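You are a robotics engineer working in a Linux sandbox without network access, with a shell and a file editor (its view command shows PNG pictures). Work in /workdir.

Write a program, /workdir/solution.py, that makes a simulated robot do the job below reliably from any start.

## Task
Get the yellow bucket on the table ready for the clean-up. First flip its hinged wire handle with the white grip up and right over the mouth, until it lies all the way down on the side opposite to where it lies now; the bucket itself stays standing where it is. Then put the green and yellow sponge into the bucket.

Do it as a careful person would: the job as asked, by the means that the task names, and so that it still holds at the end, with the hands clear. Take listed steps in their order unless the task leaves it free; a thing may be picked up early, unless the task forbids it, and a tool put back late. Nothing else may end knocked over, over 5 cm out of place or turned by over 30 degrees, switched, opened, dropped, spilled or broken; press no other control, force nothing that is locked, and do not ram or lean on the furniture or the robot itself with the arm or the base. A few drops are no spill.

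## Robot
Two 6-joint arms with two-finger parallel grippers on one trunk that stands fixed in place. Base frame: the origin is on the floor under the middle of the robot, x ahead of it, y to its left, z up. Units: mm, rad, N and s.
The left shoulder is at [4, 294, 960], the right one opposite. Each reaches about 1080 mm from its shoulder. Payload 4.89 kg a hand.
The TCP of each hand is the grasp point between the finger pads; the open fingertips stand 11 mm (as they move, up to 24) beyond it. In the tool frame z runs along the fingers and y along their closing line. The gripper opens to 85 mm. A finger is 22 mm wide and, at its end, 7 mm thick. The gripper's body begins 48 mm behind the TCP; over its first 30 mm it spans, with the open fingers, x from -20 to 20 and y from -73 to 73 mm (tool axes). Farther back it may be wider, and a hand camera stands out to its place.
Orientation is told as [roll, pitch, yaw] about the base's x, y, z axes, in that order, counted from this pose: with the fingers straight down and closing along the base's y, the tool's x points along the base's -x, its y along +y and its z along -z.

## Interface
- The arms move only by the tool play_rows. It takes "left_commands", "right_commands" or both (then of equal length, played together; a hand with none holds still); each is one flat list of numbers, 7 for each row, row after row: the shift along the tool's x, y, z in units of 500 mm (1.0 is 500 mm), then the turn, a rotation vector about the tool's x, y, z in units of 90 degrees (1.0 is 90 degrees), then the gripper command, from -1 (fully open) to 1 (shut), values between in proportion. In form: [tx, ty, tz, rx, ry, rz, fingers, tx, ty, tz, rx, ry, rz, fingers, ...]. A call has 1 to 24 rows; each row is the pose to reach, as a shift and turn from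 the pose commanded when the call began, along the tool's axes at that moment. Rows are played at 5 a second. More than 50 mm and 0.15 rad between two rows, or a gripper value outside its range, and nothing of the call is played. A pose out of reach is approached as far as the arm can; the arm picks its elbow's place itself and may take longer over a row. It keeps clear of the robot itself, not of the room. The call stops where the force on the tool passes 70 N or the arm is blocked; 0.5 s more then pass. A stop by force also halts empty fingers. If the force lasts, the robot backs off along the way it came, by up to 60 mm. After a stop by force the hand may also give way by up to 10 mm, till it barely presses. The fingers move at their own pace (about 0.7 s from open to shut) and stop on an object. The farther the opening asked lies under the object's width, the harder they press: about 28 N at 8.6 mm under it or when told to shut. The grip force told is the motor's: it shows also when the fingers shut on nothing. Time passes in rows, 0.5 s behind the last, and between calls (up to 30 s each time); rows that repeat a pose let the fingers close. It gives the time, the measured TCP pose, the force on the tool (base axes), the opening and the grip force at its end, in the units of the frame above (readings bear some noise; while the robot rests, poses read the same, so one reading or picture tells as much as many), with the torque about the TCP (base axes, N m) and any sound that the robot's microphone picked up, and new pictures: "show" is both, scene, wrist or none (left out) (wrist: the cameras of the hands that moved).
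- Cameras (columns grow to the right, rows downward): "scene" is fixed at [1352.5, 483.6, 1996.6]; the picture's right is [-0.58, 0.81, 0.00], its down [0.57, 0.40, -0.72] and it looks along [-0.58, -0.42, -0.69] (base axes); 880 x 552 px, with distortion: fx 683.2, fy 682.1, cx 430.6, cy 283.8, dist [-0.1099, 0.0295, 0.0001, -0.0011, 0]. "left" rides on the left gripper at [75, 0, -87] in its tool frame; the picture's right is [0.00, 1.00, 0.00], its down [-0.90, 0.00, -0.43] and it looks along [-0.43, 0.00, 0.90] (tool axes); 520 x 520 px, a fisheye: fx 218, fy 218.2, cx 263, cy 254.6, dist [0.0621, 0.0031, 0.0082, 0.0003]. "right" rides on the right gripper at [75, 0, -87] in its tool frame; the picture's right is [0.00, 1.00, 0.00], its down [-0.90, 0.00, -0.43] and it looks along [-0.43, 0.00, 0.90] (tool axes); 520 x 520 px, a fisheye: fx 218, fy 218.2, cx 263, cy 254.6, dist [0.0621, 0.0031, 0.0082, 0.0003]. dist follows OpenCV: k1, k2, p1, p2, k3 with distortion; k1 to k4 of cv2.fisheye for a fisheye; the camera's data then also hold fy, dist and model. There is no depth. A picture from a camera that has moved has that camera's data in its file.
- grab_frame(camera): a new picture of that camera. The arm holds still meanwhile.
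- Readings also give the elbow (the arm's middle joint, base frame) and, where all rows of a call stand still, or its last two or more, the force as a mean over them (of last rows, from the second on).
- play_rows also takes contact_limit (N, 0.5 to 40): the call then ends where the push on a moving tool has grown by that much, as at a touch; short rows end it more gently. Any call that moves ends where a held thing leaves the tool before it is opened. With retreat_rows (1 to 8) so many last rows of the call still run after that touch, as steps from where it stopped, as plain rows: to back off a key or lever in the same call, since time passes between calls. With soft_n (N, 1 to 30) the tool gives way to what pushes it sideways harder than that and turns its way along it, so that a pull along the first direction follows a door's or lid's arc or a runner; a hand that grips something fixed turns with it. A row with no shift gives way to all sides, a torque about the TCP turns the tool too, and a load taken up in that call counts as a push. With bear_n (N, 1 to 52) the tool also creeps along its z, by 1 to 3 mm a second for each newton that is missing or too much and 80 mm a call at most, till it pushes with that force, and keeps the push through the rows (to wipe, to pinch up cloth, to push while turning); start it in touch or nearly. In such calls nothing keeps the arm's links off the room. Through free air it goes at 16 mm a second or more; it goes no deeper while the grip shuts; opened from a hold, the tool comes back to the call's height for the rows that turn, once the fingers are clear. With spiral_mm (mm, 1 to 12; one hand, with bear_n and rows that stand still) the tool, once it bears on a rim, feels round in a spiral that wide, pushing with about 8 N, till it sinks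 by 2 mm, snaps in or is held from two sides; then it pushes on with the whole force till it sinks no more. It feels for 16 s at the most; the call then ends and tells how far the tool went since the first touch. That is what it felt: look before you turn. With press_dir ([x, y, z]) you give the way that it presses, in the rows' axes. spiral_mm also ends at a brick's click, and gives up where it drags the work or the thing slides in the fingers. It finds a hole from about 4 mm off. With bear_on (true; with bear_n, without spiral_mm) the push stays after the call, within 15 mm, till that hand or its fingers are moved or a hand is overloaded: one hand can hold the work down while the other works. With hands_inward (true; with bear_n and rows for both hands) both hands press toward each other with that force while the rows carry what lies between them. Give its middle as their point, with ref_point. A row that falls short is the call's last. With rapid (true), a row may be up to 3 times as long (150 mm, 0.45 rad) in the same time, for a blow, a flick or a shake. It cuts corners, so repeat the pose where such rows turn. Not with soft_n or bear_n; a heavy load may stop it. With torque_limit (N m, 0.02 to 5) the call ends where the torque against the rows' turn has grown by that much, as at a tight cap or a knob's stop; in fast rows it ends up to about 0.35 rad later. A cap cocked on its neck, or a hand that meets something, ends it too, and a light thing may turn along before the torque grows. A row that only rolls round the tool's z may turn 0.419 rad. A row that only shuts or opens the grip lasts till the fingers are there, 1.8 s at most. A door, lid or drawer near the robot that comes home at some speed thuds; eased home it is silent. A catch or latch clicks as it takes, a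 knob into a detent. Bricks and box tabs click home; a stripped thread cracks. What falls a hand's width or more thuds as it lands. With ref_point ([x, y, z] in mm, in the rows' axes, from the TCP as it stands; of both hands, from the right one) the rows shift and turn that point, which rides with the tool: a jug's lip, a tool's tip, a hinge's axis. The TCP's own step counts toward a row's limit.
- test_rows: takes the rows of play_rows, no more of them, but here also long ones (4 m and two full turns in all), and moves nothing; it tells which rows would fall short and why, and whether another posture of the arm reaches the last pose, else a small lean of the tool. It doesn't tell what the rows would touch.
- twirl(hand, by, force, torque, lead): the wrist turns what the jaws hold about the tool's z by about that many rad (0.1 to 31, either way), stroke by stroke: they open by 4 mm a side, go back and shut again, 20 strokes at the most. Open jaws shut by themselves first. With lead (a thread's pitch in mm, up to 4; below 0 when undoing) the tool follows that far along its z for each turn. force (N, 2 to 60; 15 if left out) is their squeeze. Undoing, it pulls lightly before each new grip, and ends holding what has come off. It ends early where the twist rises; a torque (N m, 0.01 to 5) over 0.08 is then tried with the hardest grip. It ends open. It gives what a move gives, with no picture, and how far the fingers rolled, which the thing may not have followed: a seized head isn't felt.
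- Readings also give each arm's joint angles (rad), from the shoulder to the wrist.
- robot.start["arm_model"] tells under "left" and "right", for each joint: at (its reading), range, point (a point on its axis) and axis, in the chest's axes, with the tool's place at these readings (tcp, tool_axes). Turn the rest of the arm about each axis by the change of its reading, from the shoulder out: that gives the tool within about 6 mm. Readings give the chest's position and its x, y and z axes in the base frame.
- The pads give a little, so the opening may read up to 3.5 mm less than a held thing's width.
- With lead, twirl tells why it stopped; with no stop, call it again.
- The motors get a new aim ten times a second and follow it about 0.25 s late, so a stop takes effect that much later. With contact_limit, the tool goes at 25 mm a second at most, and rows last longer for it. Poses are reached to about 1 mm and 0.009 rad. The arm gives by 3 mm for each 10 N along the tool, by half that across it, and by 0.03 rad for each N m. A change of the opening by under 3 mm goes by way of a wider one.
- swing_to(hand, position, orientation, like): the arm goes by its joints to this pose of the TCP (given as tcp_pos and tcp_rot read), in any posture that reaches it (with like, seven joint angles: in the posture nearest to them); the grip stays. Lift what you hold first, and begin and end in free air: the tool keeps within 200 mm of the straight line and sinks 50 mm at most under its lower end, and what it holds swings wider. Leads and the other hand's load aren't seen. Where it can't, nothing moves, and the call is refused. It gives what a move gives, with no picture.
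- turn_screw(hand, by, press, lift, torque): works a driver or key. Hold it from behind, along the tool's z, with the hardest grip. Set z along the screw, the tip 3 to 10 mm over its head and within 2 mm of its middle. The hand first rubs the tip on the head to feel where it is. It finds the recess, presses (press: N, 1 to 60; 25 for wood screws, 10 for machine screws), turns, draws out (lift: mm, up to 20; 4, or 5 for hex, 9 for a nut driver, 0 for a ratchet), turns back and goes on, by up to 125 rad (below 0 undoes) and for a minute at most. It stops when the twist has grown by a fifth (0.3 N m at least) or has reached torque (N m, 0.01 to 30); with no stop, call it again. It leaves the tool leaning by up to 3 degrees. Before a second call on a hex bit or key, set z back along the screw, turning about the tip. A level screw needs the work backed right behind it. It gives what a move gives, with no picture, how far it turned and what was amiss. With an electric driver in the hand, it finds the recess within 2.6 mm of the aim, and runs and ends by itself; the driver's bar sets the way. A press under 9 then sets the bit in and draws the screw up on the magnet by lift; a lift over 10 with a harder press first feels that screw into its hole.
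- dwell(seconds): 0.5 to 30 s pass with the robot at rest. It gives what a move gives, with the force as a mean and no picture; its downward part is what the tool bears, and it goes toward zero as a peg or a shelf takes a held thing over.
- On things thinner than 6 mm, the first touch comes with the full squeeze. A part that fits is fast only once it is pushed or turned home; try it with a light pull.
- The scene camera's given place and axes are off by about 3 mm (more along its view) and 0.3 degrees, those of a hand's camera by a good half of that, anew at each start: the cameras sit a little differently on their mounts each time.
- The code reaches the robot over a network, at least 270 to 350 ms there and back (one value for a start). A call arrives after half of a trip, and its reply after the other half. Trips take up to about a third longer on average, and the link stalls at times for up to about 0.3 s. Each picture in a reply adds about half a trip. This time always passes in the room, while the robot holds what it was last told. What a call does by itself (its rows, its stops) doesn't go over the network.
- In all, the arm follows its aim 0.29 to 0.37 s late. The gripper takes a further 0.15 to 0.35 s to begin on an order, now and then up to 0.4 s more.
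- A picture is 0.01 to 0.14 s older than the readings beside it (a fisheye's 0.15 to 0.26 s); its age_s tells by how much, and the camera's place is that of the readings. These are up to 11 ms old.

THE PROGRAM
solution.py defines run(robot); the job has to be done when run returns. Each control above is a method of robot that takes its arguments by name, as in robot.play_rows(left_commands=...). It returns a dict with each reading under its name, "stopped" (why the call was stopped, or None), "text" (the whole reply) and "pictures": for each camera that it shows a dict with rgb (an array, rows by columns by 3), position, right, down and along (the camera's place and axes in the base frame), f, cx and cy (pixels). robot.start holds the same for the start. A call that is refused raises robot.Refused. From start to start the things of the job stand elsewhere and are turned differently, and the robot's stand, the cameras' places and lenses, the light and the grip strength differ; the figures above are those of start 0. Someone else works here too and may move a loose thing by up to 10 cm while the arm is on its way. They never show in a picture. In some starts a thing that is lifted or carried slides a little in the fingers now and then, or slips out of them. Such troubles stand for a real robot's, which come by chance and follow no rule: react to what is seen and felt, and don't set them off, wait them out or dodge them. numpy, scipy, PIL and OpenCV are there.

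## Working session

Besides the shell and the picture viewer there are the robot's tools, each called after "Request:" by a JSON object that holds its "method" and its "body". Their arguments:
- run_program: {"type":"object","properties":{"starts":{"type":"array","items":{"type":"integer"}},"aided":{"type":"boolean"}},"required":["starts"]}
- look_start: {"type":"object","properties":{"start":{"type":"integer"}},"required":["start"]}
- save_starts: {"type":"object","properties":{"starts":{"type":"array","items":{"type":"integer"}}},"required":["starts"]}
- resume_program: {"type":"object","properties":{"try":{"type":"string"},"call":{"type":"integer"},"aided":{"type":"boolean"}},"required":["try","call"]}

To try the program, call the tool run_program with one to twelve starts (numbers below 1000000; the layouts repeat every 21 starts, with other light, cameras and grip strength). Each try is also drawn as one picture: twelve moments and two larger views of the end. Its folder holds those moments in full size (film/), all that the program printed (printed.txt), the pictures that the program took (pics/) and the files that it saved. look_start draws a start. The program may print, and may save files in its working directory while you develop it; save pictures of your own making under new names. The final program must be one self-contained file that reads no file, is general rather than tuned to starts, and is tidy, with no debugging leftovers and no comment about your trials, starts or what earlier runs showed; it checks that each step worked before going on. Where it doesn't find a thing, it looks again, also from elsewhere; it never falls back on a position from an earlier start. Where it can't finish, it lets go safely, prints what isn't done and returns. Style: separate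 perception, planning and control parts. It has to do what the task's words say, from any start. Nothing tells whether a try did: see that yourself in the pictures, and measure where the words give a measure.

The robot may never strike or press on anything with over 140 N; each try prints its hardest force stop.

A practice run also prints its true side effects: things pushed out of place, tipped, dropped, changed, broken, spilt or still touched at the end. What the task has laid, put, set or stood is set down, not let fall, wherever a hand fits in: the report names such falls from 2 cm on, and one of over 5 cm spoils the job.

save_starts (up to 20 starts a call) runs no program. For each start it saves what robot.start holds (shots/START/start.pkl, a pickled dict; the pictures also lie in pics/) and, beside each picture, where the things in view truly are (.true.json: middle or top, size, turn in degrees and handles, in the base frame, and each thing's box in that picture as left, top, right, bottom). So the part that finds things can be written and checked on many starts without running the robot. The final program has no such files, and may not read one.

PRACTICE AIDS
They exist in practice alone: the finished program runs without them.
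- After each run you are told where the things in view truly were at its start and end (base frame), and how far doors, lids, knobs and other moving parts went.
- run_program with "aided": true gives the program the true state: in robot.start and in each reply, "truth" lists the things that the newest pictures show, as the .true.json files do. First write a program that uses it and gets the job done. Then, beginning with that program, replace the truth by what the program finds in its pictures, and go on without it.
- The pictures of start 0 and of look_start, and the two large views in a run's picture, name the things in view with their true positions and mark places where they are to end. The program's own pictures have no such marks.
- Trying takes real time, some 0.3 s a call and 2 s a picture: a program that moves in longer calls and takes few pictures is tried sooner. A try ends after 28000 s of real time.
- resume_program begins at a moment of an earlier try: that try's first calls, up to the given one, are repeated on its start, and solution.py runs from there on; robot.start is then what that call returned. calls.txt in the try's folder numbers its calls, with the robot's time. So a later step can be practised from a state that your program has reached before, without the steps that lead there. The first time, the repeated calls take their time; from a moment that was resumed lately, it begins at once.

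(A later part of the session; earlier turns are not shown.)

```bash
cd /workdir; cat dev/p5_job.py
```

```text
# ----------------------------------------------------------------------------- the job

class Job:
    """What is known of the things, and the steps that change them. One hand works while the other is parked."""

    def __init__(self, robot):
        self.robot = robot
        self.hands = {side: Hand(robot, side) for side in SIDES}
        self.arms = [hand.arm for hand in self.hands.values()]
        self.hand = self.hands["right"]
        self.bucket = None
        self.bucket_in_scene = None  # as the scene camera has it; None while the bucket is to be measured
        self.handle = self.handle_goal = None
        self.flips_tried = 0
        self.sponge = None
        self.held = None
        self.set_on_floor = False

    def persist(self, step, tries):
        """Repeats a step till it finds its aim reached; after trouble it lets go and goes on."""
        setback = None
        for _ in range(tries):
            try:
                if self.bucket_in_scene is None:
                    self.measure_bucket()
                if step():
                    return
            except Trouble as trouble:
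                print(f"Setback: {trouble}.")
                if str(trouble) == setback:
                    self.bucket_in_scene = None
                setback = str(trouble)
                self.let_go()
        raise Trouble("too many tries")

    # Getting about

    def move(self, hand, joints, gap=MAX_GAP, clutter=100.0):
        """Takes a hand to a posture. Gives False, without moving, if there is no clear way."""
        other = self.other(hand)
        angles = HANDLE_ANGLES[1::10] if self.handle is None else [self.handle]
        around = Surroundings(self.bucket, angles, body_balls(other.arm, other.joints, MAX_GAP), clutter)
        route = plan_route(hand.arm, hand.joints, joints, gap, around, self.held and self.held.load)
        if route:
            hand.go(route)
        return route is not None

    def other(self, hand):
        return self.hands[SIDES[1 - SIDES.index(hand.side)]]

    def park(self, hand):
        return norm(hand.joints - Arm.PARKED) < 0.1 or self.move(hand, Arm.PARKED)

    def travel(self, arm, position, axes, gap=MAX_GAP, clutter=100.0):
        """Makes this arm the working one and takes it to a pose. Gives False if there is no clear way."""
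        hand = self.hands[arm.side]
        if not (self.park(self.other(hand)) and self.move(hand, arm.solve(position, axes)[0], gap, clutter)):
            return False
        self.hand = hand
        return True

    def hover(self):
        self.hand.rise_to(self.bucket.table_z + HOVER_HEIGHT)

    # Looking

    def scene(self):
        return take_view(self.robot, "scene")

    def look(self, target, radius, direction=UP, rolls=(-1.5, -0.75, 0.0, 0.75, 1.5), arms=None):
        """Yields a hand camera's view of a ball, if an arm gets there."""
        for arm, joints in plan_looks(arms or self.arms, self.bucket, target, radius, direction, rolls):
            if self.travel(arm, *arm.pose(joints)):
                yield self.hand.view()
                return

    def bucket_views(self):
        yield self.scene()
        yield from (hand.view() for hand in self.hands.values())
        if self.bucket is not None:
            yield from self.look(self.bucket.top, 240)
            return
        for hand in self.hands.values():
            position, axes, gap = hand.aim
            for heading in (0.0, -0.6, 0.6):
                hand.follow([(position, frame(level(heading) - UP, -UP), gap)] * 2)
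                yield hand.view()
            hand.follow([(position, axes, gap)])

    def handle_views(self):
        yield self.hand.view()
        self.park(self.hand)
        yield self.scene()
        for aside in (0.0, 1.5, -1.5):
            yield from self.look(self.bucket.hinge, 170, level(bearing(-self.bucket.top) + aside) + 0.6 * UP)

    def sponge_views(self):
        yield self.hand.view()
        yield self.scene()
        yield from self.look(self.bucket.top, 160)
        spots = [self.sponge.middle] if self.sponge else []
        spots += [650 * level(heading) for heading in (0.0, 0.6, -0.6)]
        spots += [self.bucket.top + 280 * level(bearing(self.bucket.top) + aside) for aside in (1.3, -1.3)]
        for spot in spots:
            yield from self.look(np.r_[spot[:2], self.bucket.table_z], 200)

    def measure_bucket(self):
        """Finds the bucket, then fits it in two views from above, turned half round, whose errors cancel."""
        self.handle = None
        rough = next(filter(None, map(find_bucket, self.bucket_views())), None)
        if rough is None:
            raise Trouble("the bucket is not to be seen")
        self.bucket, fits, arms = rough, [], self.arms
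        for roll in (np.pi / 2, -np.pi / 2):
            view = next(self.look(self.bucket.top, 160, rolls=[roll], arms=arms), None)
            rough = view and find_bucket(view)
            fit = rough and find_spout(view, rough)
            if fit is None:
                raise Trouble("the bucket could not be made out from above")
            self.bucket, fits, arms = fit, fits + [fit], [self.hand.arm]
        turn = wrap(fits[1].spout - fits[0].spout)
        if norm(fits[1].top - fits[0].top) > 16 or abs(turn) > 0.15:
            raise Trouble("two views of the bucket disagree")
        self.bucket = Bucket((fits[0].top + fits[1].top) / 2, fits[0].spout + turn / 2)
        self.bucket_in_scene = fit_bucket(self.scene(), self.bucket, (12, 8, 5, 4))[0]

    def check_bucket(self):
        if not (stands_still(self.hand.view(), self.bucket) or stands_still(self.scene(), self.bucket_in_scene)):
            self.bucket_in_scene = None
            raise Trouble("the bucket is not seen where it was")

    # The handle

    def work_on_handle(self):
        """Gives True if the handle is seen lying on its new side; else flips it."""
        self.check_bucket()
        self.handle = self.read_handle()
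        if self.handle_goal is None:
            self.handle_goal = -np.copysign(HANDLE_STOP, self.handle)
        if self.handle == self.handle_goal:
            return True
        flips = itertools.tee(plan_flips(self.arms, self.bucket, self.handle, self.handle_goal))
        untried_first = itertools.chain(itertools.islice(flips[0], self.flips_tried, None), flips[1])
        flip = next((flip for flip in untried_first if self.travel(flip.arm, *flip.enter[0])), None)
        if flip is None:
            raise Trouble("no arm gets to the handle")
        self.check_bucket()
        self.lead_handle(flip)
        return False

    def read_handle(self):
        """The handle's angle. One between the stops is believed only when all views have had their say."""
        votes = 0
        for view in self.handle_views():
            votes = votes + wire_votes(view, self.bucket)
            angle = handle_angle(votes)
            if angle in (-HANDLE_STOP, HANDLE_STOP):
                break
        if angle is None:
            self.bucket_in_scene = None
            raise Trouble("the handle is not to be seen")
        return angle

    def lead_handle(self, flip):
        self.handle = None
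        try:
            self.hand.go(flip.enter[1:], contact_limit=8)
            self.check_bucket()
            self.flips_tried += 1
            self.hand.go(flip.arc)
        except Trouble:
            self.bucket_in_scene = None
            self.hand.back_off(Fork.STANDOFF)
            raise
        self.hand.go(flip.leave)

    # The sponge

    def work_on_sponge(self):
        """Gives True if the sponge is seen in the bucket; else stands it up, or takes it there if it stands."""
        self.check_bucket()
        for view in self.sponge_views():
            if sponge_in_bucket(view, self.bucket):
                if not self.set_on_floor:
                    print("The sponge fell into the bucket before it could be set down.")
                return True
            sponge = find_sponge(view, self.bucket)
            if sponge:
                break
        else:
            raise Trouble("the sponge is not to be seen")
        self.sponge = sponge
        bare = bare_places(view, sponge, self.bucket.table_z)
        for pick, sequel in plan_sponge_moves(self.arms, sponge, self.bucket, bare):
            if self.travel(pick.arm, above(pick.position, self.bucket), pick.axes):
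                break
        else:
            raise Trouble("no arm gets to the sponge")
        self.grasp(pick)
        if isinstance(sequel, Lowering):
            self.lower_into_bucket(sequel)
        else:
            self.stand_up(*sequel)
        return False

    def grasp(self, pick):
        """From over the sponge, takes it where it is now seen."""
        hand = self.hand
        seen = find_sponge(hand.view(), self.bucket)
        if not pick.fits(seen, 25, 0.2):
            raise Trouble("the sponge is not seen where it was")
        pick = pick.adjusted(seen)
        hand.go([(above(pick.position, self.bucket), pick.axes, MAX_GAP)])
        failure = hand.follow([(pick.position, pick.axes, MAX_GAP)] * 2, contact_limit=6)
        if failure or not pick.fits(find_sponge(hand.view(), self.bucket), 8, 0.2):
            self.hover()
            raise Trouble(failure or "the sponge is not seen between the fingers")
        self.held = pick
        hand.set_gap(pick.gap)
        self.check_grip()
        self.hover()
        self.check_grip()

    def check_grip(self):
        if not self.hand.holding:
            raise Trouble("the sponge is not felt in the fingers")

    def carry_to(self, position, axes, clutter):
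        if not self.travel(self.hand.arm, position, axes, self.held.gap, clutter):
            raise Trouble("there is no clear way with the sponge")
        self.check_grip()

    def stand_up(self, position, axes):
        self.carry_to(above(position, self.bucket), axes, clutter=0.0)
        if not self.hand.set_down(position, axes):
            raise Trouble("no table is felt under the sponge")
        self.release()

    def release(self):
        self.hand.set_gap(MAX_GAP)
        self.held = None
        self.hand.back_off(45)
        self.hover()

    def lower_into_bucket(self, lowering):
        hand, gap = self.hand, self.held.gap
        self.carry_to(*lowering.poses[0], clutter=100.0)
        self.check_bucket()
        *way, end = [(*pose, gap) for pose in lowering.poses]
        try:
            hand.go(way[1:])
            self.check_grip()
            self.leave_on_floor(*end)
        except Trouble:
            self.bucket_in_scene = None
            raise
        finally:
            hand.go([waypoint for waypoint in way[:0:-1] if waypoint[0][2] > hand.aim[0][2] + 2] + way[:1])
        hand.set_gap(MAX_GAP)

    def leave_on_floor(self, position, axes, gap):
        """Sets the sponge down, rises off it, and shuts the fingers again to feel that it has stayed."""
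        hand = self.hand
        for _ in range(3):
            hand.follow([(position - 6 * UP, axes, gap)], contact_limit=3)
            if hand.pose[0][2] > position[2] + 20:
                raise Trouble("the hand is stopped above the bucket's floor")
            hand.set_gap(Lowering.RELEASE_GAP)
            hand.shift(Lowering.LAST_STEP * UP)
            hand.set_gap(gap)
            if not hand.holding:
                self.held, self.set_on_floor = None, True
                return
        raise Trouble("the sponge clings to the fingers")

    # Letting go

    def let_go(self):
        """Puts a sponge that is still held back where it was taken, and opens the hand."""
        hand, pick = self.hand, self.held
        if pick is not None and hand.holding:
            self.carry_to(above(pick.position, self.bucket), pick.axes, clutter=0.0)
            hand.set_down(pick.position, pick.axes)
            self.release()
        elif hand.aim[2] < Fork.GAP:
            self.held = None
            hand.set_gap(MAX_GAP)
            self.hover()

    def clear_hands(self):
        self.let_go()
        if self.bucket is not None:
            self.park(self.hand)


def run(robot):
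    job = Job(robot)
    steps = [("flipping the handle", job.work_on_handle, 7), ("putting the sponge in", job.work_on_sponge, 14)]
    try:
        while steps:
            job.persist(*steps[0][1:])
            print(f"Done: {steps.pop(0)[0]}.")
    except Trouble as trouble:
        print(f"Not done: {' and '.join(step[0] for step in steps)} ({trouble}).")
    try:
        job.clear_hands()
    except Trouble as trouble:
        print(f"Not done: clearing the hands ({trouble}).")
```

```bash
cd /workdir; cat dev/p2_percept.py dev/p2b_handle.py dev/p2c_sponge.py
```

```text
# ----------------------------------------------------------------------------- perception

def white_balanced(rgb):
    """The picture, smoothed a little and scaled so that its near-grey parts are grey."""
    colours = cv2.GaussianBlur(rgb.astype(np.float32), (0, 0), 0.7) + 2
    low, high = colours.min(-1), colours.max(-1)
    greys = colours[(low > 50) & (high < 245) & (low > 0.72 * high)]
    if len(greys) < 2000:
        return colours
    return colours / np.median(greys / greys.mean(-1, keepdims=True), 0)


class View:
    """One picture with its camera: where it is yellow, where green, and where nothing is in the way."""
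    FINGERTIP_ROW, LENS_RADIUS = 22, 250  # px from the centre of a hand camera's picture

    def __init__(self, picture):
        self.eye = np.array(picture["position"], float)
        self.axes = np.array([picture["right"], picture["down"], picture["along"]], float)
        self.focal = np.array([picture["f"], picture["fy"]], float)
        self.centre = np.array([picture["cx"], picture["cy"]], float)
        self.dist = np.array(picture["dist"], float)
        self.fisheye = picture["model"] == "fisheye"
        colours = white_balanced(picture["rgb"])
        self.hue, self.saturation, self.value = cv2.split(cv2.cvtColor(colours / 255, cv2.COLOR_RGB2HSV))
        self.yellow = (self.hue > 40.3) & (self.hue < 75) & (self.saturation > 0.34) & (self.value > 0.12)
        self.green = (self.hue >= 75) & (self.hue < 175) & (self.saturation > 0.22) & (self.value > 0.07)
        self.tint = colours[..., 1] - colours[..., 2]
        self.clear = np.ones_like(self.yellow)
        if self.fisheye:
            rows, columns = np.indices(self.hue.shape) - self.centre[::-1, None, None]
            in_lens = np.hypot(rows, columns) < self.LENS_RADIUS
            self.clear = in_lens & ((rows < self.FINGERTIP_ROW) | self.yellow | self.green)

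    def project(self, points):
        x, y, z = np.moveaxis((points - self.eye) @ self.axes.T, -1, 0)
        k = self.dist
        if self.fisheye:
            radius = np.hypot(x, y) + 1e-9
            angle = np.arctan2(radius, z)
            scale = angle * np.polyval([*k[3::-1], 1], np.minimum(angle ** 2, 2)) / radius
            flat = x * scale, y * scale
        else:
            x, y = x / np.maximum(z, 1), y / np.maximum(z, 1)
            square = x * x + y * y
            scale = np.polyval([k[4], k[1], k[0], 1], np.minimum(square, 1)) + 2 * (k[2] * y + k[3] * x)
            flat = x * scale + k[3] * square, y * scale + k[2] * square
        return np.stack(flat, -1) * self.focal + self.centre

    def rays(self, pixels):
        flat = (np.asarray(pixels, float).reshape(-1, 1, 2) - self.centre) / self.focal
        undistort = cv2.fisheye.undistortPoints if self.fisheye else cv2.undistortPoints
        flat = undistort(flat, np.eye(3), self.dist).reshape(-1, 2)
        return unit(np.c_[flat, np.ones(len(flat))] @ self.axes)

    def pixel_size(self, points):
        return norm(points - self.eye) / self.focal[0]

    def sample(self, points, *images):
        """The images' values where a table of points is seen; nothing outside the picture."""
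        pixels = self.project(points).astype(np.float32)
        return [cv2.remap(image.astype(np.float32, copy=False), pixels, None, cv2.INTER_LINEAR) for image in images]


def blobs(mask, least_area):
    """Centroids and areas of a mask's patches, the largest first."""
    solid = cv2.morphologyEx(mask.astype(np.uint8), cv2.MORPH_OPEN, np.ones((3, 3), np.uint8))
    _, _, stats, centroids = cv2.connectedComponentsWithStats(solid)
    areas = stats[:, cv2.CC_STAT_AREA]
    return [(centroids[k], areas[k]) for k in 1 + np.argsort(-areas[1:]) if areas[k] >= least_area]


def bucket_outline(eye, bucket):
    """Points on the bucket's silhouette as seen from the eye, and their outward normals."""
    angles = np.linspace(-np.pi, np.pi, 144, endpoint=False)
    around = level(angles + bucket.spout)
    rim = [(radius + spout_bulge(angles))[:, None] * around + z * UP for radius, z in RIM_RINGS]
    wall = [radius * around + z * UP for radius, z in np.linspace(*WALL_RINGS, 4)]
    outlines, hulls = [], []
    for piece in (rim, wall):
        cloud = np.concatenate(piece) + bucket.top - eye
        ahead = unit(bucket.top - eye + [0, 0, np.clip(eye[2] - bucket.top[2], piece[-1][0, 2], piece[0][0, 2])])
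        plane = frame(ahead, np.array([0.3, 0.5, 0.1]))

        def flatten(points, plane=plane):
            local = points @ plane
            return (1000 * local[:, :2] / np.maximum(local[:, 2:], 1)).astype(np.float32)

        corners = cloud[cv2.convexHull(flatten(cloud), returnPoints=False)[:, 0]]
        corners = np.vstack([corners, corners[:1]])
        lengths = np.r_[0, np.cumsum(norm(np.diff(corners, axis=0)))]
        points = np.stack([np.interp(np.arange(0, lengths[-1], 4), lengths, c) for c in corners.T], -1)
        normals = unit(np.cross(np.roll(points, -1, 0) - np.roll(points, 1, 0), points))
        outlines.append((points, normals))
        hulls.append((flatten, flatten(corners)))
    kept = []
    for (points, normals), (flatten, hull) in zip(outlines, hulls[::-1]):
        outside = [cv2.pointPolygonTest(hull, p, False) < 0 for p in flatten(points).tolist()]
        kept.append((points[outside] + eye, normals[outside]))
    return [np.concatenate(part) for part in zip(*kept)]


def edge_offsets(view, points, normals, reach):
    """How many px along each normal the yellow ends: inf where it doesn't within reach, nan where hidden."""
    steps = np.arange(-reach - 2, reach + 2.1, 0.25)
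    probes = points[:, None] + np.outer(view.pixel_size(points), steps)[..., None] * normals[:, None]
    tint, yellow, clear = view.sample(probes, view.tint, view.yellow, view.clear)
    ends = (yellow[:, :-16] > 0.5) & (yellow[:, 16:] < 0.5) & (clear[:, 16:] > 0.99)
    steps = steps[8:-8]
    strength = ends * (tint[:, 5:-11] - tint[:, 11:-5]) * np.exp(-(steps / reach) ** 2)
    offsets = np.where(strength.max(1) > 0, steps[strength.argmax(1)], np.inf)
    return np.where(clear[:, len(steps) // 2 + 16] > 0.99, offsets, np.nan)


def fit_bucket(view, bucket, reaches, turning=False):
    """The bucket moved so that its outline follows the picture's, and the share of the outline that does."""
    for reach in reaches:
        points, normals = bucket_outline(view.eye, bucket)
        offsets = edge_offsets(view, points, normals, reach)
        found = np.isfinite(offsets)
        sweep = turning * dot(normals, np.cross(UP, points - bucket.top)) / RIM_RADIUS
        effects = (np.c_[normals, sweep] / view.pixel_size(points)[:, None])[found]
        step = np.zeros(4)
        for scale in np.geomspace(reach, max(reach / 6, 0.7), 6):
            weighted = effects.T / (1 + ((offsets[found] - effects @ step) / scale) ** 2) ** 2
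            step = np.linalg.solve(weighted @ effects + 0.03 * np.eye(4), weighted @ offsets[found])
        bucket = Bucket(bucket.top + step[:3], wrap(bucket.spout + step[3] / RIM_RADIUS))
    misses = (offsets[found] - effects @ step) / np.maximum(1, 1.2 / view.pixel_size(points[found]))
    return bucket, np.exp(-(misses / 1.5) ** 2).sum() / max(np.count_nonzero(~np.isnan(offsets)), 80)


def find_bucket(view):
    """The bucket, with its spout in any direction, from a view of most of it; or None."""
    fits = []
    for centroid, area in blobs(view.yellow, 1200)[:2]:
        distance = view.focal[0] * np.sqrt(2 * RIM_RADIUS * BUCKET_HEIGHT / area)
        for stretch in (0.75, 0.9, 1.05):
            top = view.eye + stretch * distance * view.rays(centroid)[0] + 0.35 * BUCKET_HEIGHT * UP
            fits.append(fit_bucket(view, Bucket(top, 0.0), (40, 30, 20, 12, 6, 4)))
    bucket, support = max(fits, key=lambda fit: fit[1], default=(None, 0))
    return bucket if support > 0.45 else None


def find_spout(view, bucket):
    """The bucket turned so that its spout fits a view from above; None if no one way fits best."""
    fits = [fit_bucket(view, replace(bucket, spout=spout), (7, 5, 4), turning=True)
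            for spout in np.radians(np.arange(0, 360, 15))]
    best, support = max(fits, key=lambda fit: fit[1])
    rival = max(other for fit, other in fits if abs(wrap(fit.spout - best.spout)) > 0.4)
    return best if support > max(0.65, rival + 0.04) else None


def stands_still(view, bucket):
    """Whether the view shows the bucket where it is thought to be."""
    fit, support = fit_bucket(view, bucket, (8, 5, 4))
    return support > 0.55 and norm(fit.top - bucket.top) < 9


HANDLE_ANGLES = np.linspace(-HANDLE_STOP, HANDLE_STOP, 63)


def wire_votes(view, bucket):
    """For each of HANDLE_ANGLES, the places where the wire shows against yellow less those where it is missing."""
    bucket, support = fit_bucket(view, bucket, (10, 6, 4))
    if support < 0.55:
        return np.zeros(len(HANDLE_ANGLES))
    around = np.radians(np.arange(12, 169, 2.0))
    axes = bucket.handle_axes(HANDLE_ANGLES)
    points = carry(bucket.hinge, axes, HANDLE_RADIUS * level(around)).reshape(-1, 3)
    tangents = carry(np.zeros(3), axes, level(around + np.pi / 2)).reshape(-1, 3)
    sight = unit(view.eye - points)
    in_sight = (bucket.distance(points[:, None] + np.arange(6, 330, 3)[:, None] * sight[:, None]) > 1).all(1)
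    on_grip = abs(np.cos(around)) < GRIP_HALF / HANDLE_RADIUS
    half_width = np.tile(np.where(on_grip, GRIP_RADIUS, WIRE_RADIUS), len(axes))
    steps = np.outer(half_width + 2 + 2.5 * view.pixel_size(points), np.linspace(-1.5, 1.5, 31))
    probes = points[:, None] + steps[..., None] * unit(np.cross(tangents, sight))[:, None]
    saturation, yellow = view.sample(probes, view.saturation, view.yellow)
    flanks = np.minimum((saturation * yellow)[:, :11].max(1), (saturation * yellow)[:, -11:].max(1))
    dip = flanks - saturation[:, 11:-11].min(1)
    shows = in_sight & (flanks > 0.5) & (dip > 0.22)
    missing = in_sight & (yellow[:, 5:-5].min(1) > 0.5) & (dip < 0.13)
    return (shows.astype(int) - missing).reshape(len(axes), -1).sum(1)


def handle_angle(votes):
    """The handle's angle by these votes, or None if they are too few to tell."""
    best = votes.argmax()
    rival = votes[abs(HANDLE_ANGLES - HANDLE_ANGLES[best]) > 0.45].max()
    if votes[best] < max(4, rival + 10):
        return None
    stop = np.sign(HANDLE_ANGLES[best]) * HANDLE_STOP
    lies_down = abs(HANDLE_ANGLES[best] - stop) < 0.12 and np.interp(stop, HANDLE_ANGLES, votes) > 0.6 * votes[best]
    return stop if lies_down else HANDLE_ANGLES[best]


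def silhouette(view, points, margin):
    """The mask of the convex patch that points cover in the picture, widened by some px."""
    hull = cv2.convexHull(view.project(points).round().clip(-5000, 5000).astype(np.int32))
    mask = cv2.fillConvexPoly(np.zeros(view.yellow.shape, np.uint8), hull, 1)
    return cv2.dilate(mask, np.ones((2 * margin + 1,) * 2, np.uint8)) > 0


def ring(centre, radius):
    return centre + radius * level(np.linspace(-np.pi, np.pi, 48))


def paint_sponges(eye, rays, middles, axes):
    """For each pose of the sponge, the rays that meet its yellow and those that meet its green."""
    origin = np.einsum("pi,pij->jp", eye - middles, axes)[..., None].astype(np.float32)
    direction = (np.moveaxis(axes, -1, 0) @ rays.T + 1e-9).astype(np.float32)
    to_middle, half = -origin / direction, np.float32(SPONGE_SIZE / 2)[:, None, None] / abs(direction)
    near, far = (to_middle - half).max(0), (to_middle + half).min(0)
    green = origin[2] + near * direction[2] > SPONGE_SIZE[2] / 2 - GREEN_LAYER
    return (near < far) & ~green, (near < far) & green


def resting(x, y, yaw, face, table_z):
    """Middles and axes of sponges that lie on the table, each on one of RESTING_FACES."""
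    axes = frame(UP, level(yaw)) @ RESTING_FACES[face]
    return np.stack([x, y, table_z + abs(axes[:, 2]) @ SPONGE_SIZE / 2], -1), axes


def fit_sponge(view, patch, known, table_z):
    """The resting sponge that best explains a patch of the picture, and how well (0 to 1)."""
    rows, columns = np.nonzero(patch)
    spread = np.sqrt(len(rows))
    stride, margin = max(1, int(spread / 32)), int(0.4 * spread)
    u, v = grid(*[np.arange(max(c.min() - margin, 0), min(c.max() + margin, size), stride)
                  for c, size in zip((columns, rows), patch.shape[::-1])])
    rays, yellow, green = view.rays(np.c_[u, v]), (view.yellow & patch)[v, u], (view.green & patch)[v, u]
    weights = np.where(known[v, u], 1.0, 0.3)
    sight = view.rays([columns.mean(), rows.mean()])[0]

    def match(*pose):
        as_yellow, as_green = paint_sponges(view.eye, rays, *resting(*pose, table_z))
        covered, seen = as_yellow | as_green, yellow | green
        agreeing = (covered & seen).sum(1) + (as_yellow & yellow | as_green & green).sum(1)
        return agreeing / (2 * (covered | seen) @ weights + 1)

    fits = []
    for face in range(len(RESTING_FACES)):
        height = table_z + abs(RESTING_FACES[face, 2]) @ SPONGE_SIZE / 2
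        place = view.eye + sight * (height - view.eye[2]) / min(sight[2], -0.05)
        pose, moves = np.r_[place[:2], 0.0], np.outer(np.radians(np.arange(0, 360, 15)), [0, 0, 1])
        for step in (8, 8, 6, 4, 3, 2, 1.5, 1, 0.7, 0.5, 0):
            scores = match(*(pose + moves).T, np.full(len(moves), face))
            pose = pose + moves[scores.argmax()]
            moves = np.stack(grid(*[(0, -1, 1)] * 3), -1) * step * [1, 1, 0.02]
        middles, axes = resting(*pose[:, None], [face], table_z)
        fits.append((Sponge(middles[0], axes[0]), scores.max()))
    return max(fits, key=lambda fit: fit[1])


def find_sponge(view, bucket):
    """The sponge where it rests on the table, or None."""
    outline = np.vstack([ring(bucket.top + z * UP, radius + 6) for radius, z in RIM_RINGS + WALL_RINGS])
    known = view.clear & (view.green | ~silhouette(view, outline, 3))
    coloured = ((view.green | view.yellow) & known).astype(np.uint8)
    solid = cv2.morphologyEx(coloured, cv2.MORPH_CLOSE, np.ones((3, 3), np.uint8))
    solid = cv2.morphologyEx(solid, cv2.MORPH_OPEN, np.ones((3, 3), np.uint8))
    count, labels, stats, centroids = cv2.connectedComponentsWithStats(solid)
    fits = []
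    for k, sight in zip(range(1, count), view.rays(centroids)[1:]):
        place = view.eye + sight * (bucket.table_z + SPONGE_SIZE[2] - view.eye[2]) / min(sight[2], -0.05)
        area = stats[k, cv2.CC_STAT_AREA] * view.pixel_size(place) ** 2
        in_reach = place[0] > 150 and np.hypot(place[0], place[1]) < 1300
        if in_reach and 1200 < area < 30000 and stats[k, cv2.CC_STAT_AREA] > 150:
            fits.append(fit_sponge(view, labels == k, known, bucket.table_z))
    sponge, score = max(fits, key=lambda fit: fit[1], default=(None, 0))
    return sponge if score > 0.75 else None


def green_in_bucket(view, bucket):
    """The area of green that shows through the bucket's mouth, down by its floor."""
    floor = bucket.top - BUCKET_DEPTH * UP
    low_part = np.vstack([ring(floor + z * UP, FLOOR_RADIUS) for z in (0, SPONGE_SIZE[0])])
    inside = silhouette(view, ring(bucket.top, FLOOR_RADIUS + 20), 0) & silhouette(view, low_part, 0)
    inside &= view.yellow | view.green
    if not (inside & view.yellow).any():
        return 0.0
    hue, value = (np.median(image[inside & view.yellow]) for image in (view.hue, view.value))
    green = inside & (view.hue > hue + 14) & (view.value < 0.75 * value)
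    return np.count_nonzero(green) * view.pixel_size(floor) ** 2


def edges_in_bucket(view, bucket):
    """The area of sharp edges, yellow on yellow, on the bucket's floor; the bare floor has none."""
    cell = 2.0
    offsets = np.stack(np.meshgrid(*[np.arange(-80, 81, cell)] * 2, [0.0]), -1)[:, :, 0]
    points = bucket.top - BUCKET_DEPTH * UP + offsets
    at_mouth = points + (view.eye - points) * BUCKET_DEPTH / max(view.eye[2] - bucket.floor_z, 1)
    value, yellow = view.sample(points, view.value, view.yellow)
    in_sight = (yellow > 0.99) & (norm(offsets) < FLOOR_RADIUS - 15) & (norm(at_mouth - bucket.top) < RIM_RADIUS - 25)
    in_sight = cv2.erode(in_sight.astype(np.uint8), np.ones((7, 7), np.uint8)) > 0
    return np.count_nonzero(in_sight & (np.hypot(*np.gradient(np.log(value + 0.02), cell)) > 0.018)) * cell ** 2


def sponge_in_bucket(view, bucket):
    """Whether the sponge shows in the bucket: by its green, or by its edges if that side is down."""
    return green_in_bucket(view, bucket) > 220 or edges_in_bucket(view, bucket) > 600


def bare_places(view, sponge, table_z):
    """Places at and round the sponge where the table is bare and well inside its edge."""
    here = np.r_[sponge.middle[:2], table_z]
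    own = silhouette(view, sponge.corners(), 2)
    grey = view.clear & (view.saturation < 0.25)
    beside = silhouette(view, ring(here, 100), 0) & grey & ~own
    shade = view.value / (np.median(view.value[beside]) if beside.any() else np.inf)
    offsets = np.multiply.outer([0, 35, 70, 110, 160, 220, 280], level(np.radians(np.arange(0, 360, 20))))
    discs = here + offsets.reshape(-1, 1, 3) + np.vstack([ring(0, radius) for radius in (14, 31, 48, 65)])
    bare, = view.sample(discs, own | grey & (shade > 0.55) & (shade < 1.7))
    bare = bare.mean(1).reshape(offsets.shape[:2])
    return np.unique(here + offsets[(bare > 0.93) & (np.minimum.accumulate(bare) > 0.5)], axis=0)
```

```bash
cd /workdir; cat dev/t_mc.py; echo ------; cat dev/t_map.py; echo ------; cat dev/common.py; echo -----; cat dev/log.py; echo ------; cat dev/short.py; echo -----; cat dev/v2.py; echo; diff dev/p3b_flip_v3.bak dev/p3b_flip.py; diff dev/p3a_arm_v3.bak dev/p3a_arm.py; ls shots | head -50
```

```text
from common import *
rng=np.random.default_rng(int(sys.argv[1]))
L=[layout(s) for s in range(21)]
X=np.array([[*b.top[:2],*sp.middle[:2]] for b,sp in L]); mu,C=X.mean(0),np.cov(X.T)*1.5
st=start(0); arms=[Arm(st,x) for x in SIDES]
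n=0
while n<int(sys.argv[2]):
    x=rng.multivariate_normal(mu,C)
    if norm(x[:2]-x[2:])<260: continue
    n+=1
    b=Bucket(np.r_[x[:2],1045.],rng.uniform(-np.pi,np.pi)); sp=Sponge(np.r_[x[2:],796.],frame(UP,level(rng.uniform(-np.pi,np.pi))))
    def around(arm,angle,clutter=100.):
        o=arms[1-arms.index(arm)]; return Surroundings(b,[angle],body_balls(o,Arm.PARKED,MAX_GAP),clutter)
    flips=plan_flips(arms,b,HANDLE_STOP,-HANDLE_STOP)
    f=next((f for f in flips if plan_route(f.arm,Arm.PARKED,f.arm.solve(*f.enter[0][:2])[0],MAX_GAP,around(f.arm,HANDLE_STOP))),None)
    back=f and plan_route(f.arm,f.arm.solve(*f.leave[-1][:2])[0],Arm.PARKED,MAX_GAP,around(f.arm,-HANDLE_STOP)) is not None
    looks=all(plan_looks(arms,b,b.top,160,UP,[r]) for r in(np.pi/2,-np.pi/2))
    bare=np.r_[sp.middle[:2],780.]+np.multiply.outer([0,35,70,110,160,220,280],level(np.radians(np.arange(0,360,20)))).reshape(-1,3)
    nn=level(np.radians(50)); bare=bare[(bare@nn>=min(b.top@nn-50,sp.middle@nn))&(norm((bare-b.top)[:,:2])>170)&(bare@nn<=sp.middle@nn+60)]
    r=next(plan_sponge_moves(arms,sp,b,bare),None); low=None; route=None
    if r:
        st2=r[0].load.moved(*r[1]); r2=next(plan_sponge_moves(arms,st2,b,bare),None)
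        if r2 and isinstance(r2[1],Lowering):
            p,w=r2; low=int(w.height)
            route=plan_route(p.arm,p.arm.solve(above(p.position,b),p.axes)[0],p.arm.solve(*w.poses[0])[0],p.gap,around(p.arm,-HANDLE_STOP),p.load) is not None
    ok=f and back and looks and low is not None and low<=18 and route
    print('ok ' if ok else 'BAD',x.round(),'spout %.0f'%np.degrees(b.spout),'flip',f and (f.arm.side,f.fork.along,round(f.cost)),'back',back,'looks',looks,'low',low,'route',route,flush=True)
------
from common import *
st=start(0); arms=[Arm(st,x) for x in SIDES]
for top in eval(sys.argv[1]):
    row=[]
    for rel in range(-180,180,20):
        t=np.r_[top,1045.]; b=Bucket(t,bearing(t)+np.radians(rel))
        f=next(plan_flips(arms,b,HANDLE_STOP,-HANDLE_STOP),None)
        row.append('     -' if not f else '%6s'%(('%d'%f.cost) if not f.fork.along else 'w%d:%d'%(f.fork.along*10,f.cost%217)))
    print('%12s'%(top,),''.join(row),flush=True)
------
import pickle,time,sys,json,glob,os
exec(''.join(open('/workdir/dev/'+f).read() for f in('p0_head.py','p1_shapes.py','p2_percept.py','p2b_handle.py','p2c_sponge.py','p3a_arm.py','p3b_flip.py','p3c_route.py','p3d_sponge.py') if os.path.exists('/workdir/dev/'+f)))
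def true_things(d):
    b=Bucket(np.array(d['bucket handle']['pivot'])+[0,0,20.],np.radians(d['bucket']['yaw']+90))
    if 'sponge' not in d: return b,None
    c=np.array(d['sponge']['corners']); e1,e2=(c[1]-c[0])*[1,1,0],(c[2]-c[1])*[1,1,0]
    return b,Sponge(np.array(d['sponge']['centre']),frame(UP,e1 if norm(e1)>norm(e2) else e2))
def layout(s):
    return true_things({x['name']:x for x in json.load(open(f'/workdir/shots/{s}/pics/000_scene.true.json'))['things']})
def start(s): return pickle.load(open(f'/workdir/shots/{s}/start.pkl','rb'))
np.set_printoptions(precision=1,suppress=True,linewidth=190)
def records(f):
    out=[]
    with open(f,'rb') as fh:
        while True:
            try: r=pickle.load(fh)
            except EOFError: return out
            r['pic']['rgb']=cv2.imdecode(r['pic']['rgb'],1); out.append(r)
def sheet(path,ims,cols,w=None):
    if w: ims=[cv2.resize(i,(w,i.shape[0]*w//i.shape[1]),interpolation=cv2.INTER_AREA) for i in ims]
    H=max(i.shape[0] for i in ims); W=max(i.shape[1] for i in ims); S=np.zeros((H*(-(-len(ims)//cols)),W*cols,3),np.uint8)
    for k,i in enumerate(ims): S[H*(k//cols):H*(k//cols)+i.shape[0],W*(k%cols):W*(k%cols)+i.shape[1]]=i if i.ndim==3 else i[...,None]
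    cv2.imwrite(path,S[...,::-1])
def label(im,t):
    im=im.copy(); cv2.putText(im,t,(4,18),0,0.6,(255,0,255),2); return im

def runpic(run,name):
    p=json.load(open(f'/workdir/runs/{run}/pics/{name}.json')); p['rgb']=cv2.imread(f'/workdir/runs/{run}/pics/{name}.png')[...,::-1].copy(); return p
def runpics(run): return sorted(f[:-5] for f in os.listdir(f'/workdir/runs/{run}/pics') if f.endswith('.json') and 'true' not in f)
-----


class Logged:
    def __init__(self, robot):
        self._robot, self.start, self.Refused, self.n = robot, robot.start, robot.Refused, 0
        self.file = open("log.txt", "w")

    def __getattr__(self, name):
        def call(**kw):
            self.n += 1
            r = getattr(self._robot, name)(**kw)
            sides = [s for s in SIDES if f"{s}_commands" in kw] or SIDES
            odd = [l for l in r["text"].splitlines() if not l.startswith(("left", "right", "chest", "clock"))]
            line = " ".join(map(str, (self.n, name[:4], r.get("clock"), [(s[0], r.get(f"{s}_finger_gap"), r.get(f"{s}_finger_force"), r.get(f"{s}_tcp_pos"), r.get(f"{s}_force")) for s in sides], [l[:200] for l in odd])))
            print(line, file=self.file, flush=True)
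            if name != "grab_frame" and any("by as much as was asked" not in l for l in odd):
                print("  ", line)
            return r
        return call


plain_run = run


def run(robot):
    plain_run(Logged(robot))
------


def run(robot):
    global plan_flips
    things = robot.start["truth"]
    things = things["things"] if isinstance(things, dict) else things
    pivot = next(t for t in things if t["name"] == "bucket handle")["pivot"]
    cut = float(min(FAULTS.items(), key=lambda kv: np.hypot(kv[0][0] - pivot[0], kv[0][1] - pivot[1]))[1])
    plain, solve = plan_flips, Arm.solve

    def plan_flips(*a):
        it = plain(*a)
        while True:
            Arm.solve = lambda s, p, r: (solve(s, p, r)[0], solve(s, p, r)[1] - cut)
            f = next(it, None)
            Arm.solve = solve
            if f is None: return
            print("flip", f.arm.side, f.fork.along, round(f.cost), "bucket error", (a[1].hinge - pivot).round(1))
            yield f

    def lead(job, flip):
        job.handle = None; hand = job.hand; ims = []
        def shot():
            r = robot.grab_frame(camera=hand.side); ims.append(r["pictures"][hand.side]["rgb"][110:410, 110:410])
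            t = r["truth"]; t = t["things"] if isinstance(t, dict) else t
            h = [x for x in t if x["name"] == "bucket handle"]
            return h and (round(h[0]["now"]), (np.array(h[0]["pivot"]) - pivot).round().astype(int).tolist())
        hand.go(flip.enter[1:], contact_limit=8); out = [shot()]
        job.flips_tried += 1
        for part in ([flip.arc] if WHOLE else (flip.arc[:4], flip.arc[4:8], flip.arc[8:16], flip.arc[16:])):
            hand.go(part); out.append(shot())
        hand.go(flip.leave); out.append(shot())
        print(out); cv2.imwrite(f"flip{job.flips_tried}.png", np.hstack(ims)[..., ::-1])
    Job.lead_handle = lead
    job = Job(Logged(robot))
    try:
        job.persist(job.work_on_handle, 3); print("done")
    except Trouble as t:
        print("not done", t)


WHOLE = True
-----
from common import *
ims=[]
for run in sorted(os.listdir('/workdir/runs')):
    if run[:3] not in sys.argv[1:]: continue
    n=[n for n in runpics(run) if 'scene' not in n][-1]; p=runpic(run,n); v=View(p); s=int(run.split('start')[1]); b,_=layout(s%21)
    c=v.project(b.top-200*UP).astype(int)
    ims.append(label(np.pad(p['rgb'],((150,150),(150,150),(0,0)))[c[1]+20:c[1]+280,c[0]+20:c[0]+280],f"{s} g{green_in_bucket(v,b):.0f} e{edges_in_bucket(v,b):.0f}"))
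sheet('/workdir/pics/sheet.png',ims,6 if len(ims)>10 else 5)

6c6
< def hand_cost(position, axes, gap, bucket, caution=1):
---
> def hand_cost(position, axes, gap, bucket, caution=1, pad_room=3):
10c10,11
<     return shortfall(room[..., :PAD_BALLS].min(-1), 3, 8) + shortfall(room[..., PAD_BALLS:].min(-1), 6, 20)
---
>     pads, rest = room[..., :PAD_BALLS].min(-1), room[..., PAD_BALLS:].min(-1)
>     return shortfall(pads, pad_room, pad_room + 5) + shortfall(rest, 6, 20)
30a32
>     fork: object = None
32a35
> @dataclass(frozen=True)
41c44,49
<     GAP, STANDOFF, PLAY = 62.0, 55.0, 8.0
---
>     end: int  # which end of the grip it takes
>     face: int  # which way the camera faces
>     side: int  # on which side the handle starts
>     along: float = 0.0  # how far round toward the hinge it sits
> 
>     GAP, STANDOFF, PLAY, PAD_ROOM = 62.0, 55.0, 8.0, 3.0
43c51,52
<     STANCES = [np.radians(np.arange(*r)) for r in ((-12, 85, 12), (-48, 49, 12), (-48, 49, 12))]
---
>     LEAVING = np.radians([25.0, 95.0])  # how far past upright the handle may be left
>     STANCES = [np.radians(np.arange(*r)) for r in ((-24, 85, 12), (-48, 49, 12), (-48, 49, 12))]
46,48c55,62
<     def __init__(self, end, face, side):
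<         """Which end of the grip it takes, which way the camera faces, on which side the handle starts."""
<         self.end, self.face, self.side = end, face, side
---
>     def seat(self, angle):
>         """The circle that the pad keeps outside of, the pad's x, the rod over it (from x, to x, radius),
>         and how far the fork is shifted from the finger that lifts (1) to the one that lowers (0)."""
>         deep = np.interp(self.side * angle, np.radians([-70, -40, 5, 25]), [0, 1, 1, 0])
>         radius = (1 - deep) * (RIM_RADIUS + (4.5 if angle > 0 else 10)) + deep * (HANDLE_RADIUS - 11)
>         x = 8 * deep - GRIP_HALF + 8
>         lifting = np.interp(self.side * angle, np.radians([-45, 20]), [0, 1])
>         return radius, x, (2 - GRIP_HALF, x + PAD_HALF, GRIP_RADIUS), lifting
55,57c69
<         deep = np.interp(self.side * angle, np.radians([-70, -40, 5, 25]), [0, 1, 1, 0])
<         radius = (1 - deep) * (RIM_RADIUS + (4.5 if angle > 0 else 10)) + deep * (HANDLE_RADIUS - 11)
<         x = np.full_like(inward, 8 * deep - GRIP_HALF + 8)
---
>         radius, x, (rod_from, rod_to, rod_radius), lifting = self.seat(angle)
62,66c74,78
<             y = (np.sqrt(radius ** 2 - (x[..., None] + corners[..., 0]) ** 2) - corners[..., 1]).max(-1)
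<             along_grip = np.minimum(outward[..., 0] * (x + GRIP_HALF - 2), -outward[..., 0] * PAD_HALF)
<             z = (GRIP_RADIUS + self.PLAY - along_grip - outward[..., 1] * (y - HANDLE_RADIUS)) / outward[..., 2]
<             places.append(np.stack([x, y, z], -1) - self.GAP / 2 * outward - (fingertip(self.GAP) - PAD_HALF) * forward)
<         lifting = np.interp(self.side * angle, np.radians([-45, 20]), [0, 1])
---
>             y = (np.sqrt(radius ** 2 - (x + corners[..., 0]) ** 2) - corners[..., 1]).max(-1)
>             slope = np.minimum(outward[..., 0] * (x - rod_from), outward[..., 0] * (x - rod_to))
>             z = (rod_radius + self.PLAY - slope - outward[..., 1] * (y - HANDLE_RADIUS)) / outward[..., 2]
>             pad = np.stack([np.full_like(y, x), y, z], -1)
>             places.append(pad - self.GAP / 2 * outward - (fingertip(self.GAP) - PAD_HALF) * forward)
68c80,82
<         return (1 - share) * places[0] + share * places[1], frame(forward, self.face * sideways)
---
>         position = (1 - share) * places[0] + share * places[1]
>         swing = frame(UP, level(self.along))
>         return position @ swing.T, swing @ frame(forward, self.face * sideways)
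83c97,111
<                 + hand_cost(*self.pose(bucket, angle, stances, back), self.GAP, bucket))
---
>                 + hand_cost(*self.pose(bucket, angle, stances, back), self.GAP, bucket, pad_room=self.PAD_ROOM))
> 
> 
> class WireFork(Fork):
>     """The fork round the wire, for a grip that is out of reach.
> 
>     The wire runs so close by the rim that the lifting pad has to graze it; the other pad stays clear.
>     """
>     GAP, PLAY, PAD_ROOM = 56.0, 6.0, -3.0
>     LEAVING = np.radians([25.0, 45.0])
>     STANCES = [np.radians(np.arange(*r)) for r in ((18, 91, 12), (-24, 25, 12), (-36, 37, 12))]
> 
>     def seat(self, angle):
>         radius = np.interp(self.side * angle, np.radians([5, 25]), [HANDLE_RADIUS - 13, RIM_RADIUS])
>         return radius, 0.0, (-PAD_HALF, PAD_HALF, WIRE_RADIUS), 1.0
111,112c139,140
< def plan_flips(arms, bucket, start, goal, forks=None):
<     """Ways to lead the handle from one angle to another, best first.
---
> def fork_flips(arms, fork, bucket, start, goal):
>     """Yields for each arm the best way, if any, in which this fork leads the handle toward the goal.
114c142
<     A way that has to leave the handle to swing the last of its path costs more than any whole one.
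---
>     Past upright the handle may be left to swing down by itself; such a way costs more than any whole one.
117,142c145,174
<     stances = np.stack(grid(*Fork.STANCES), -1)
<     past_crown = [i for i, a in enumerate(angles) if i and a * np.sign(goal) > Fork.CROWN]
<     flips = []
<     for fork in forks or [Fork(end, face, np.sign(start - goal)) for end in (-1, 1) for face in (-1, 1)]:
<         fits = [fork.cost(bucket, a, stances) for a in angles]
<         for arm in arms:
<             joints, strains = zip(*[arm_cost(arm, *fork.pose(bucket, a, stances), bucket) for a in angles])
< 
<             def passage(angle):
<                 return sum(fork.cost(bucket, angle, stances, back) / 2
<                            + arm_cost(arm, *fork.pose(bucket, angle, stances, back), bucket)[1] / 2
<                            for back in (0.3 * fork.STANDOFF, fork.STANDOFF))
< 
<             costs = np.array(fits) + np.array(strains)
<             costs[0] = 2 * costs[0] + passage(start)
<             totals, before = cheapest_tracks(costs, joints, [len(s) for s in Fork.STANCES])
<             for last in reversed(past_crown):
<                 if not np.isfinite(totals[last].min()):
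<                     continue
<                 total = totals[last] + costs[last] + passage(angles[last])
<                 if np.isfinite(total.min()):
<                     track = backtrack(before, last, total.argmin())
<                     cost = total.min() + 1000 * abs(goal - angles[last])
<                     flips.append(trace_flip(arm, fork, bucket, angles[:last + 1], stances[track], cost))
<                     break
<     return sorted(flips, key=lambda flip: flip.cost)
---
>     stances = np.stack(grid(*fork.STANCES), -1)
>     fits = [fork.cost(bucket, a, stances) for a in angles]
>     for arm in arms:
>         joints, strains = zip(*[arm_cost(arm, *fork.pose(bucket, a, stances), bucket) for a in angles])
> 
>         def passage(angle):
>             return sum(fork.cost(bucket, angle, stances, back) / 2
>                        + arm_cost(arm, *fork.pose(bucket, angle, stances, back), bucket)[1] / 2
>                        for back in (0.3 * fork.STANDOFF, fork.STANDOFF))
> 
>         costs = np.array(fits) + np.array(strains)
>         costs[0] = 2 * costs[0] + passage(start)
>         totals, before = cheapest_tracks(costs, joints, [len(s) for s in fork.STANCES])
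>         for last in range(len(angles) - 1, 0, -1):
>             if not (fork.LEAVING[0] < angles[last] * np.sign(goal) < fork.LEAVING[1] and totals[last].min() < np.inf):
>                 continue
>             total = totals[last] + costs[last] + passage(angles[last])
>             if total.min() < np.inf:
>                 track = backtrack(before, last, total.argmin())
>                 cost = total.min() + 1000 * abs(goal - angles[last])
>                 yield trace_flip(arm, fork, bucket, angles[:last + 1], stances[track], cost)
>                 break
> 
> 
> def plan_flips(arms, bucket, start, goal):
>     """Yields ways to flip the handle, best first: by the grip, then by the wire ever nearer to the hinge."""
>     for kind, along in ((Fork, 0.0), (WireFork, 0.6), (WireFork, 0.8), (WireFork, 1.0)):
>         forks = [kind(end, face, np.sign(start - goal), along) for end in (-1, 1) for face in (-1, 1)]
>         flips = [flip for fork in forks for flip in fork_flips(arms, fork, bucket, start, goal)]
>         yield from sorted(flips, key=lambda flip: flip.cost)
156c188
<                 [waypoint(angles[-1], stances[-1], b) for b in backs[-2::-1]], cost)
---
>                 [waypoint(angles[-1], stances[-1], b) for b in backs[-2::-1]], cost, fork)
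0
1
10
11
12
13
14
15
16
17
18
19
2
20
3
4
5
6
7
8
9
```

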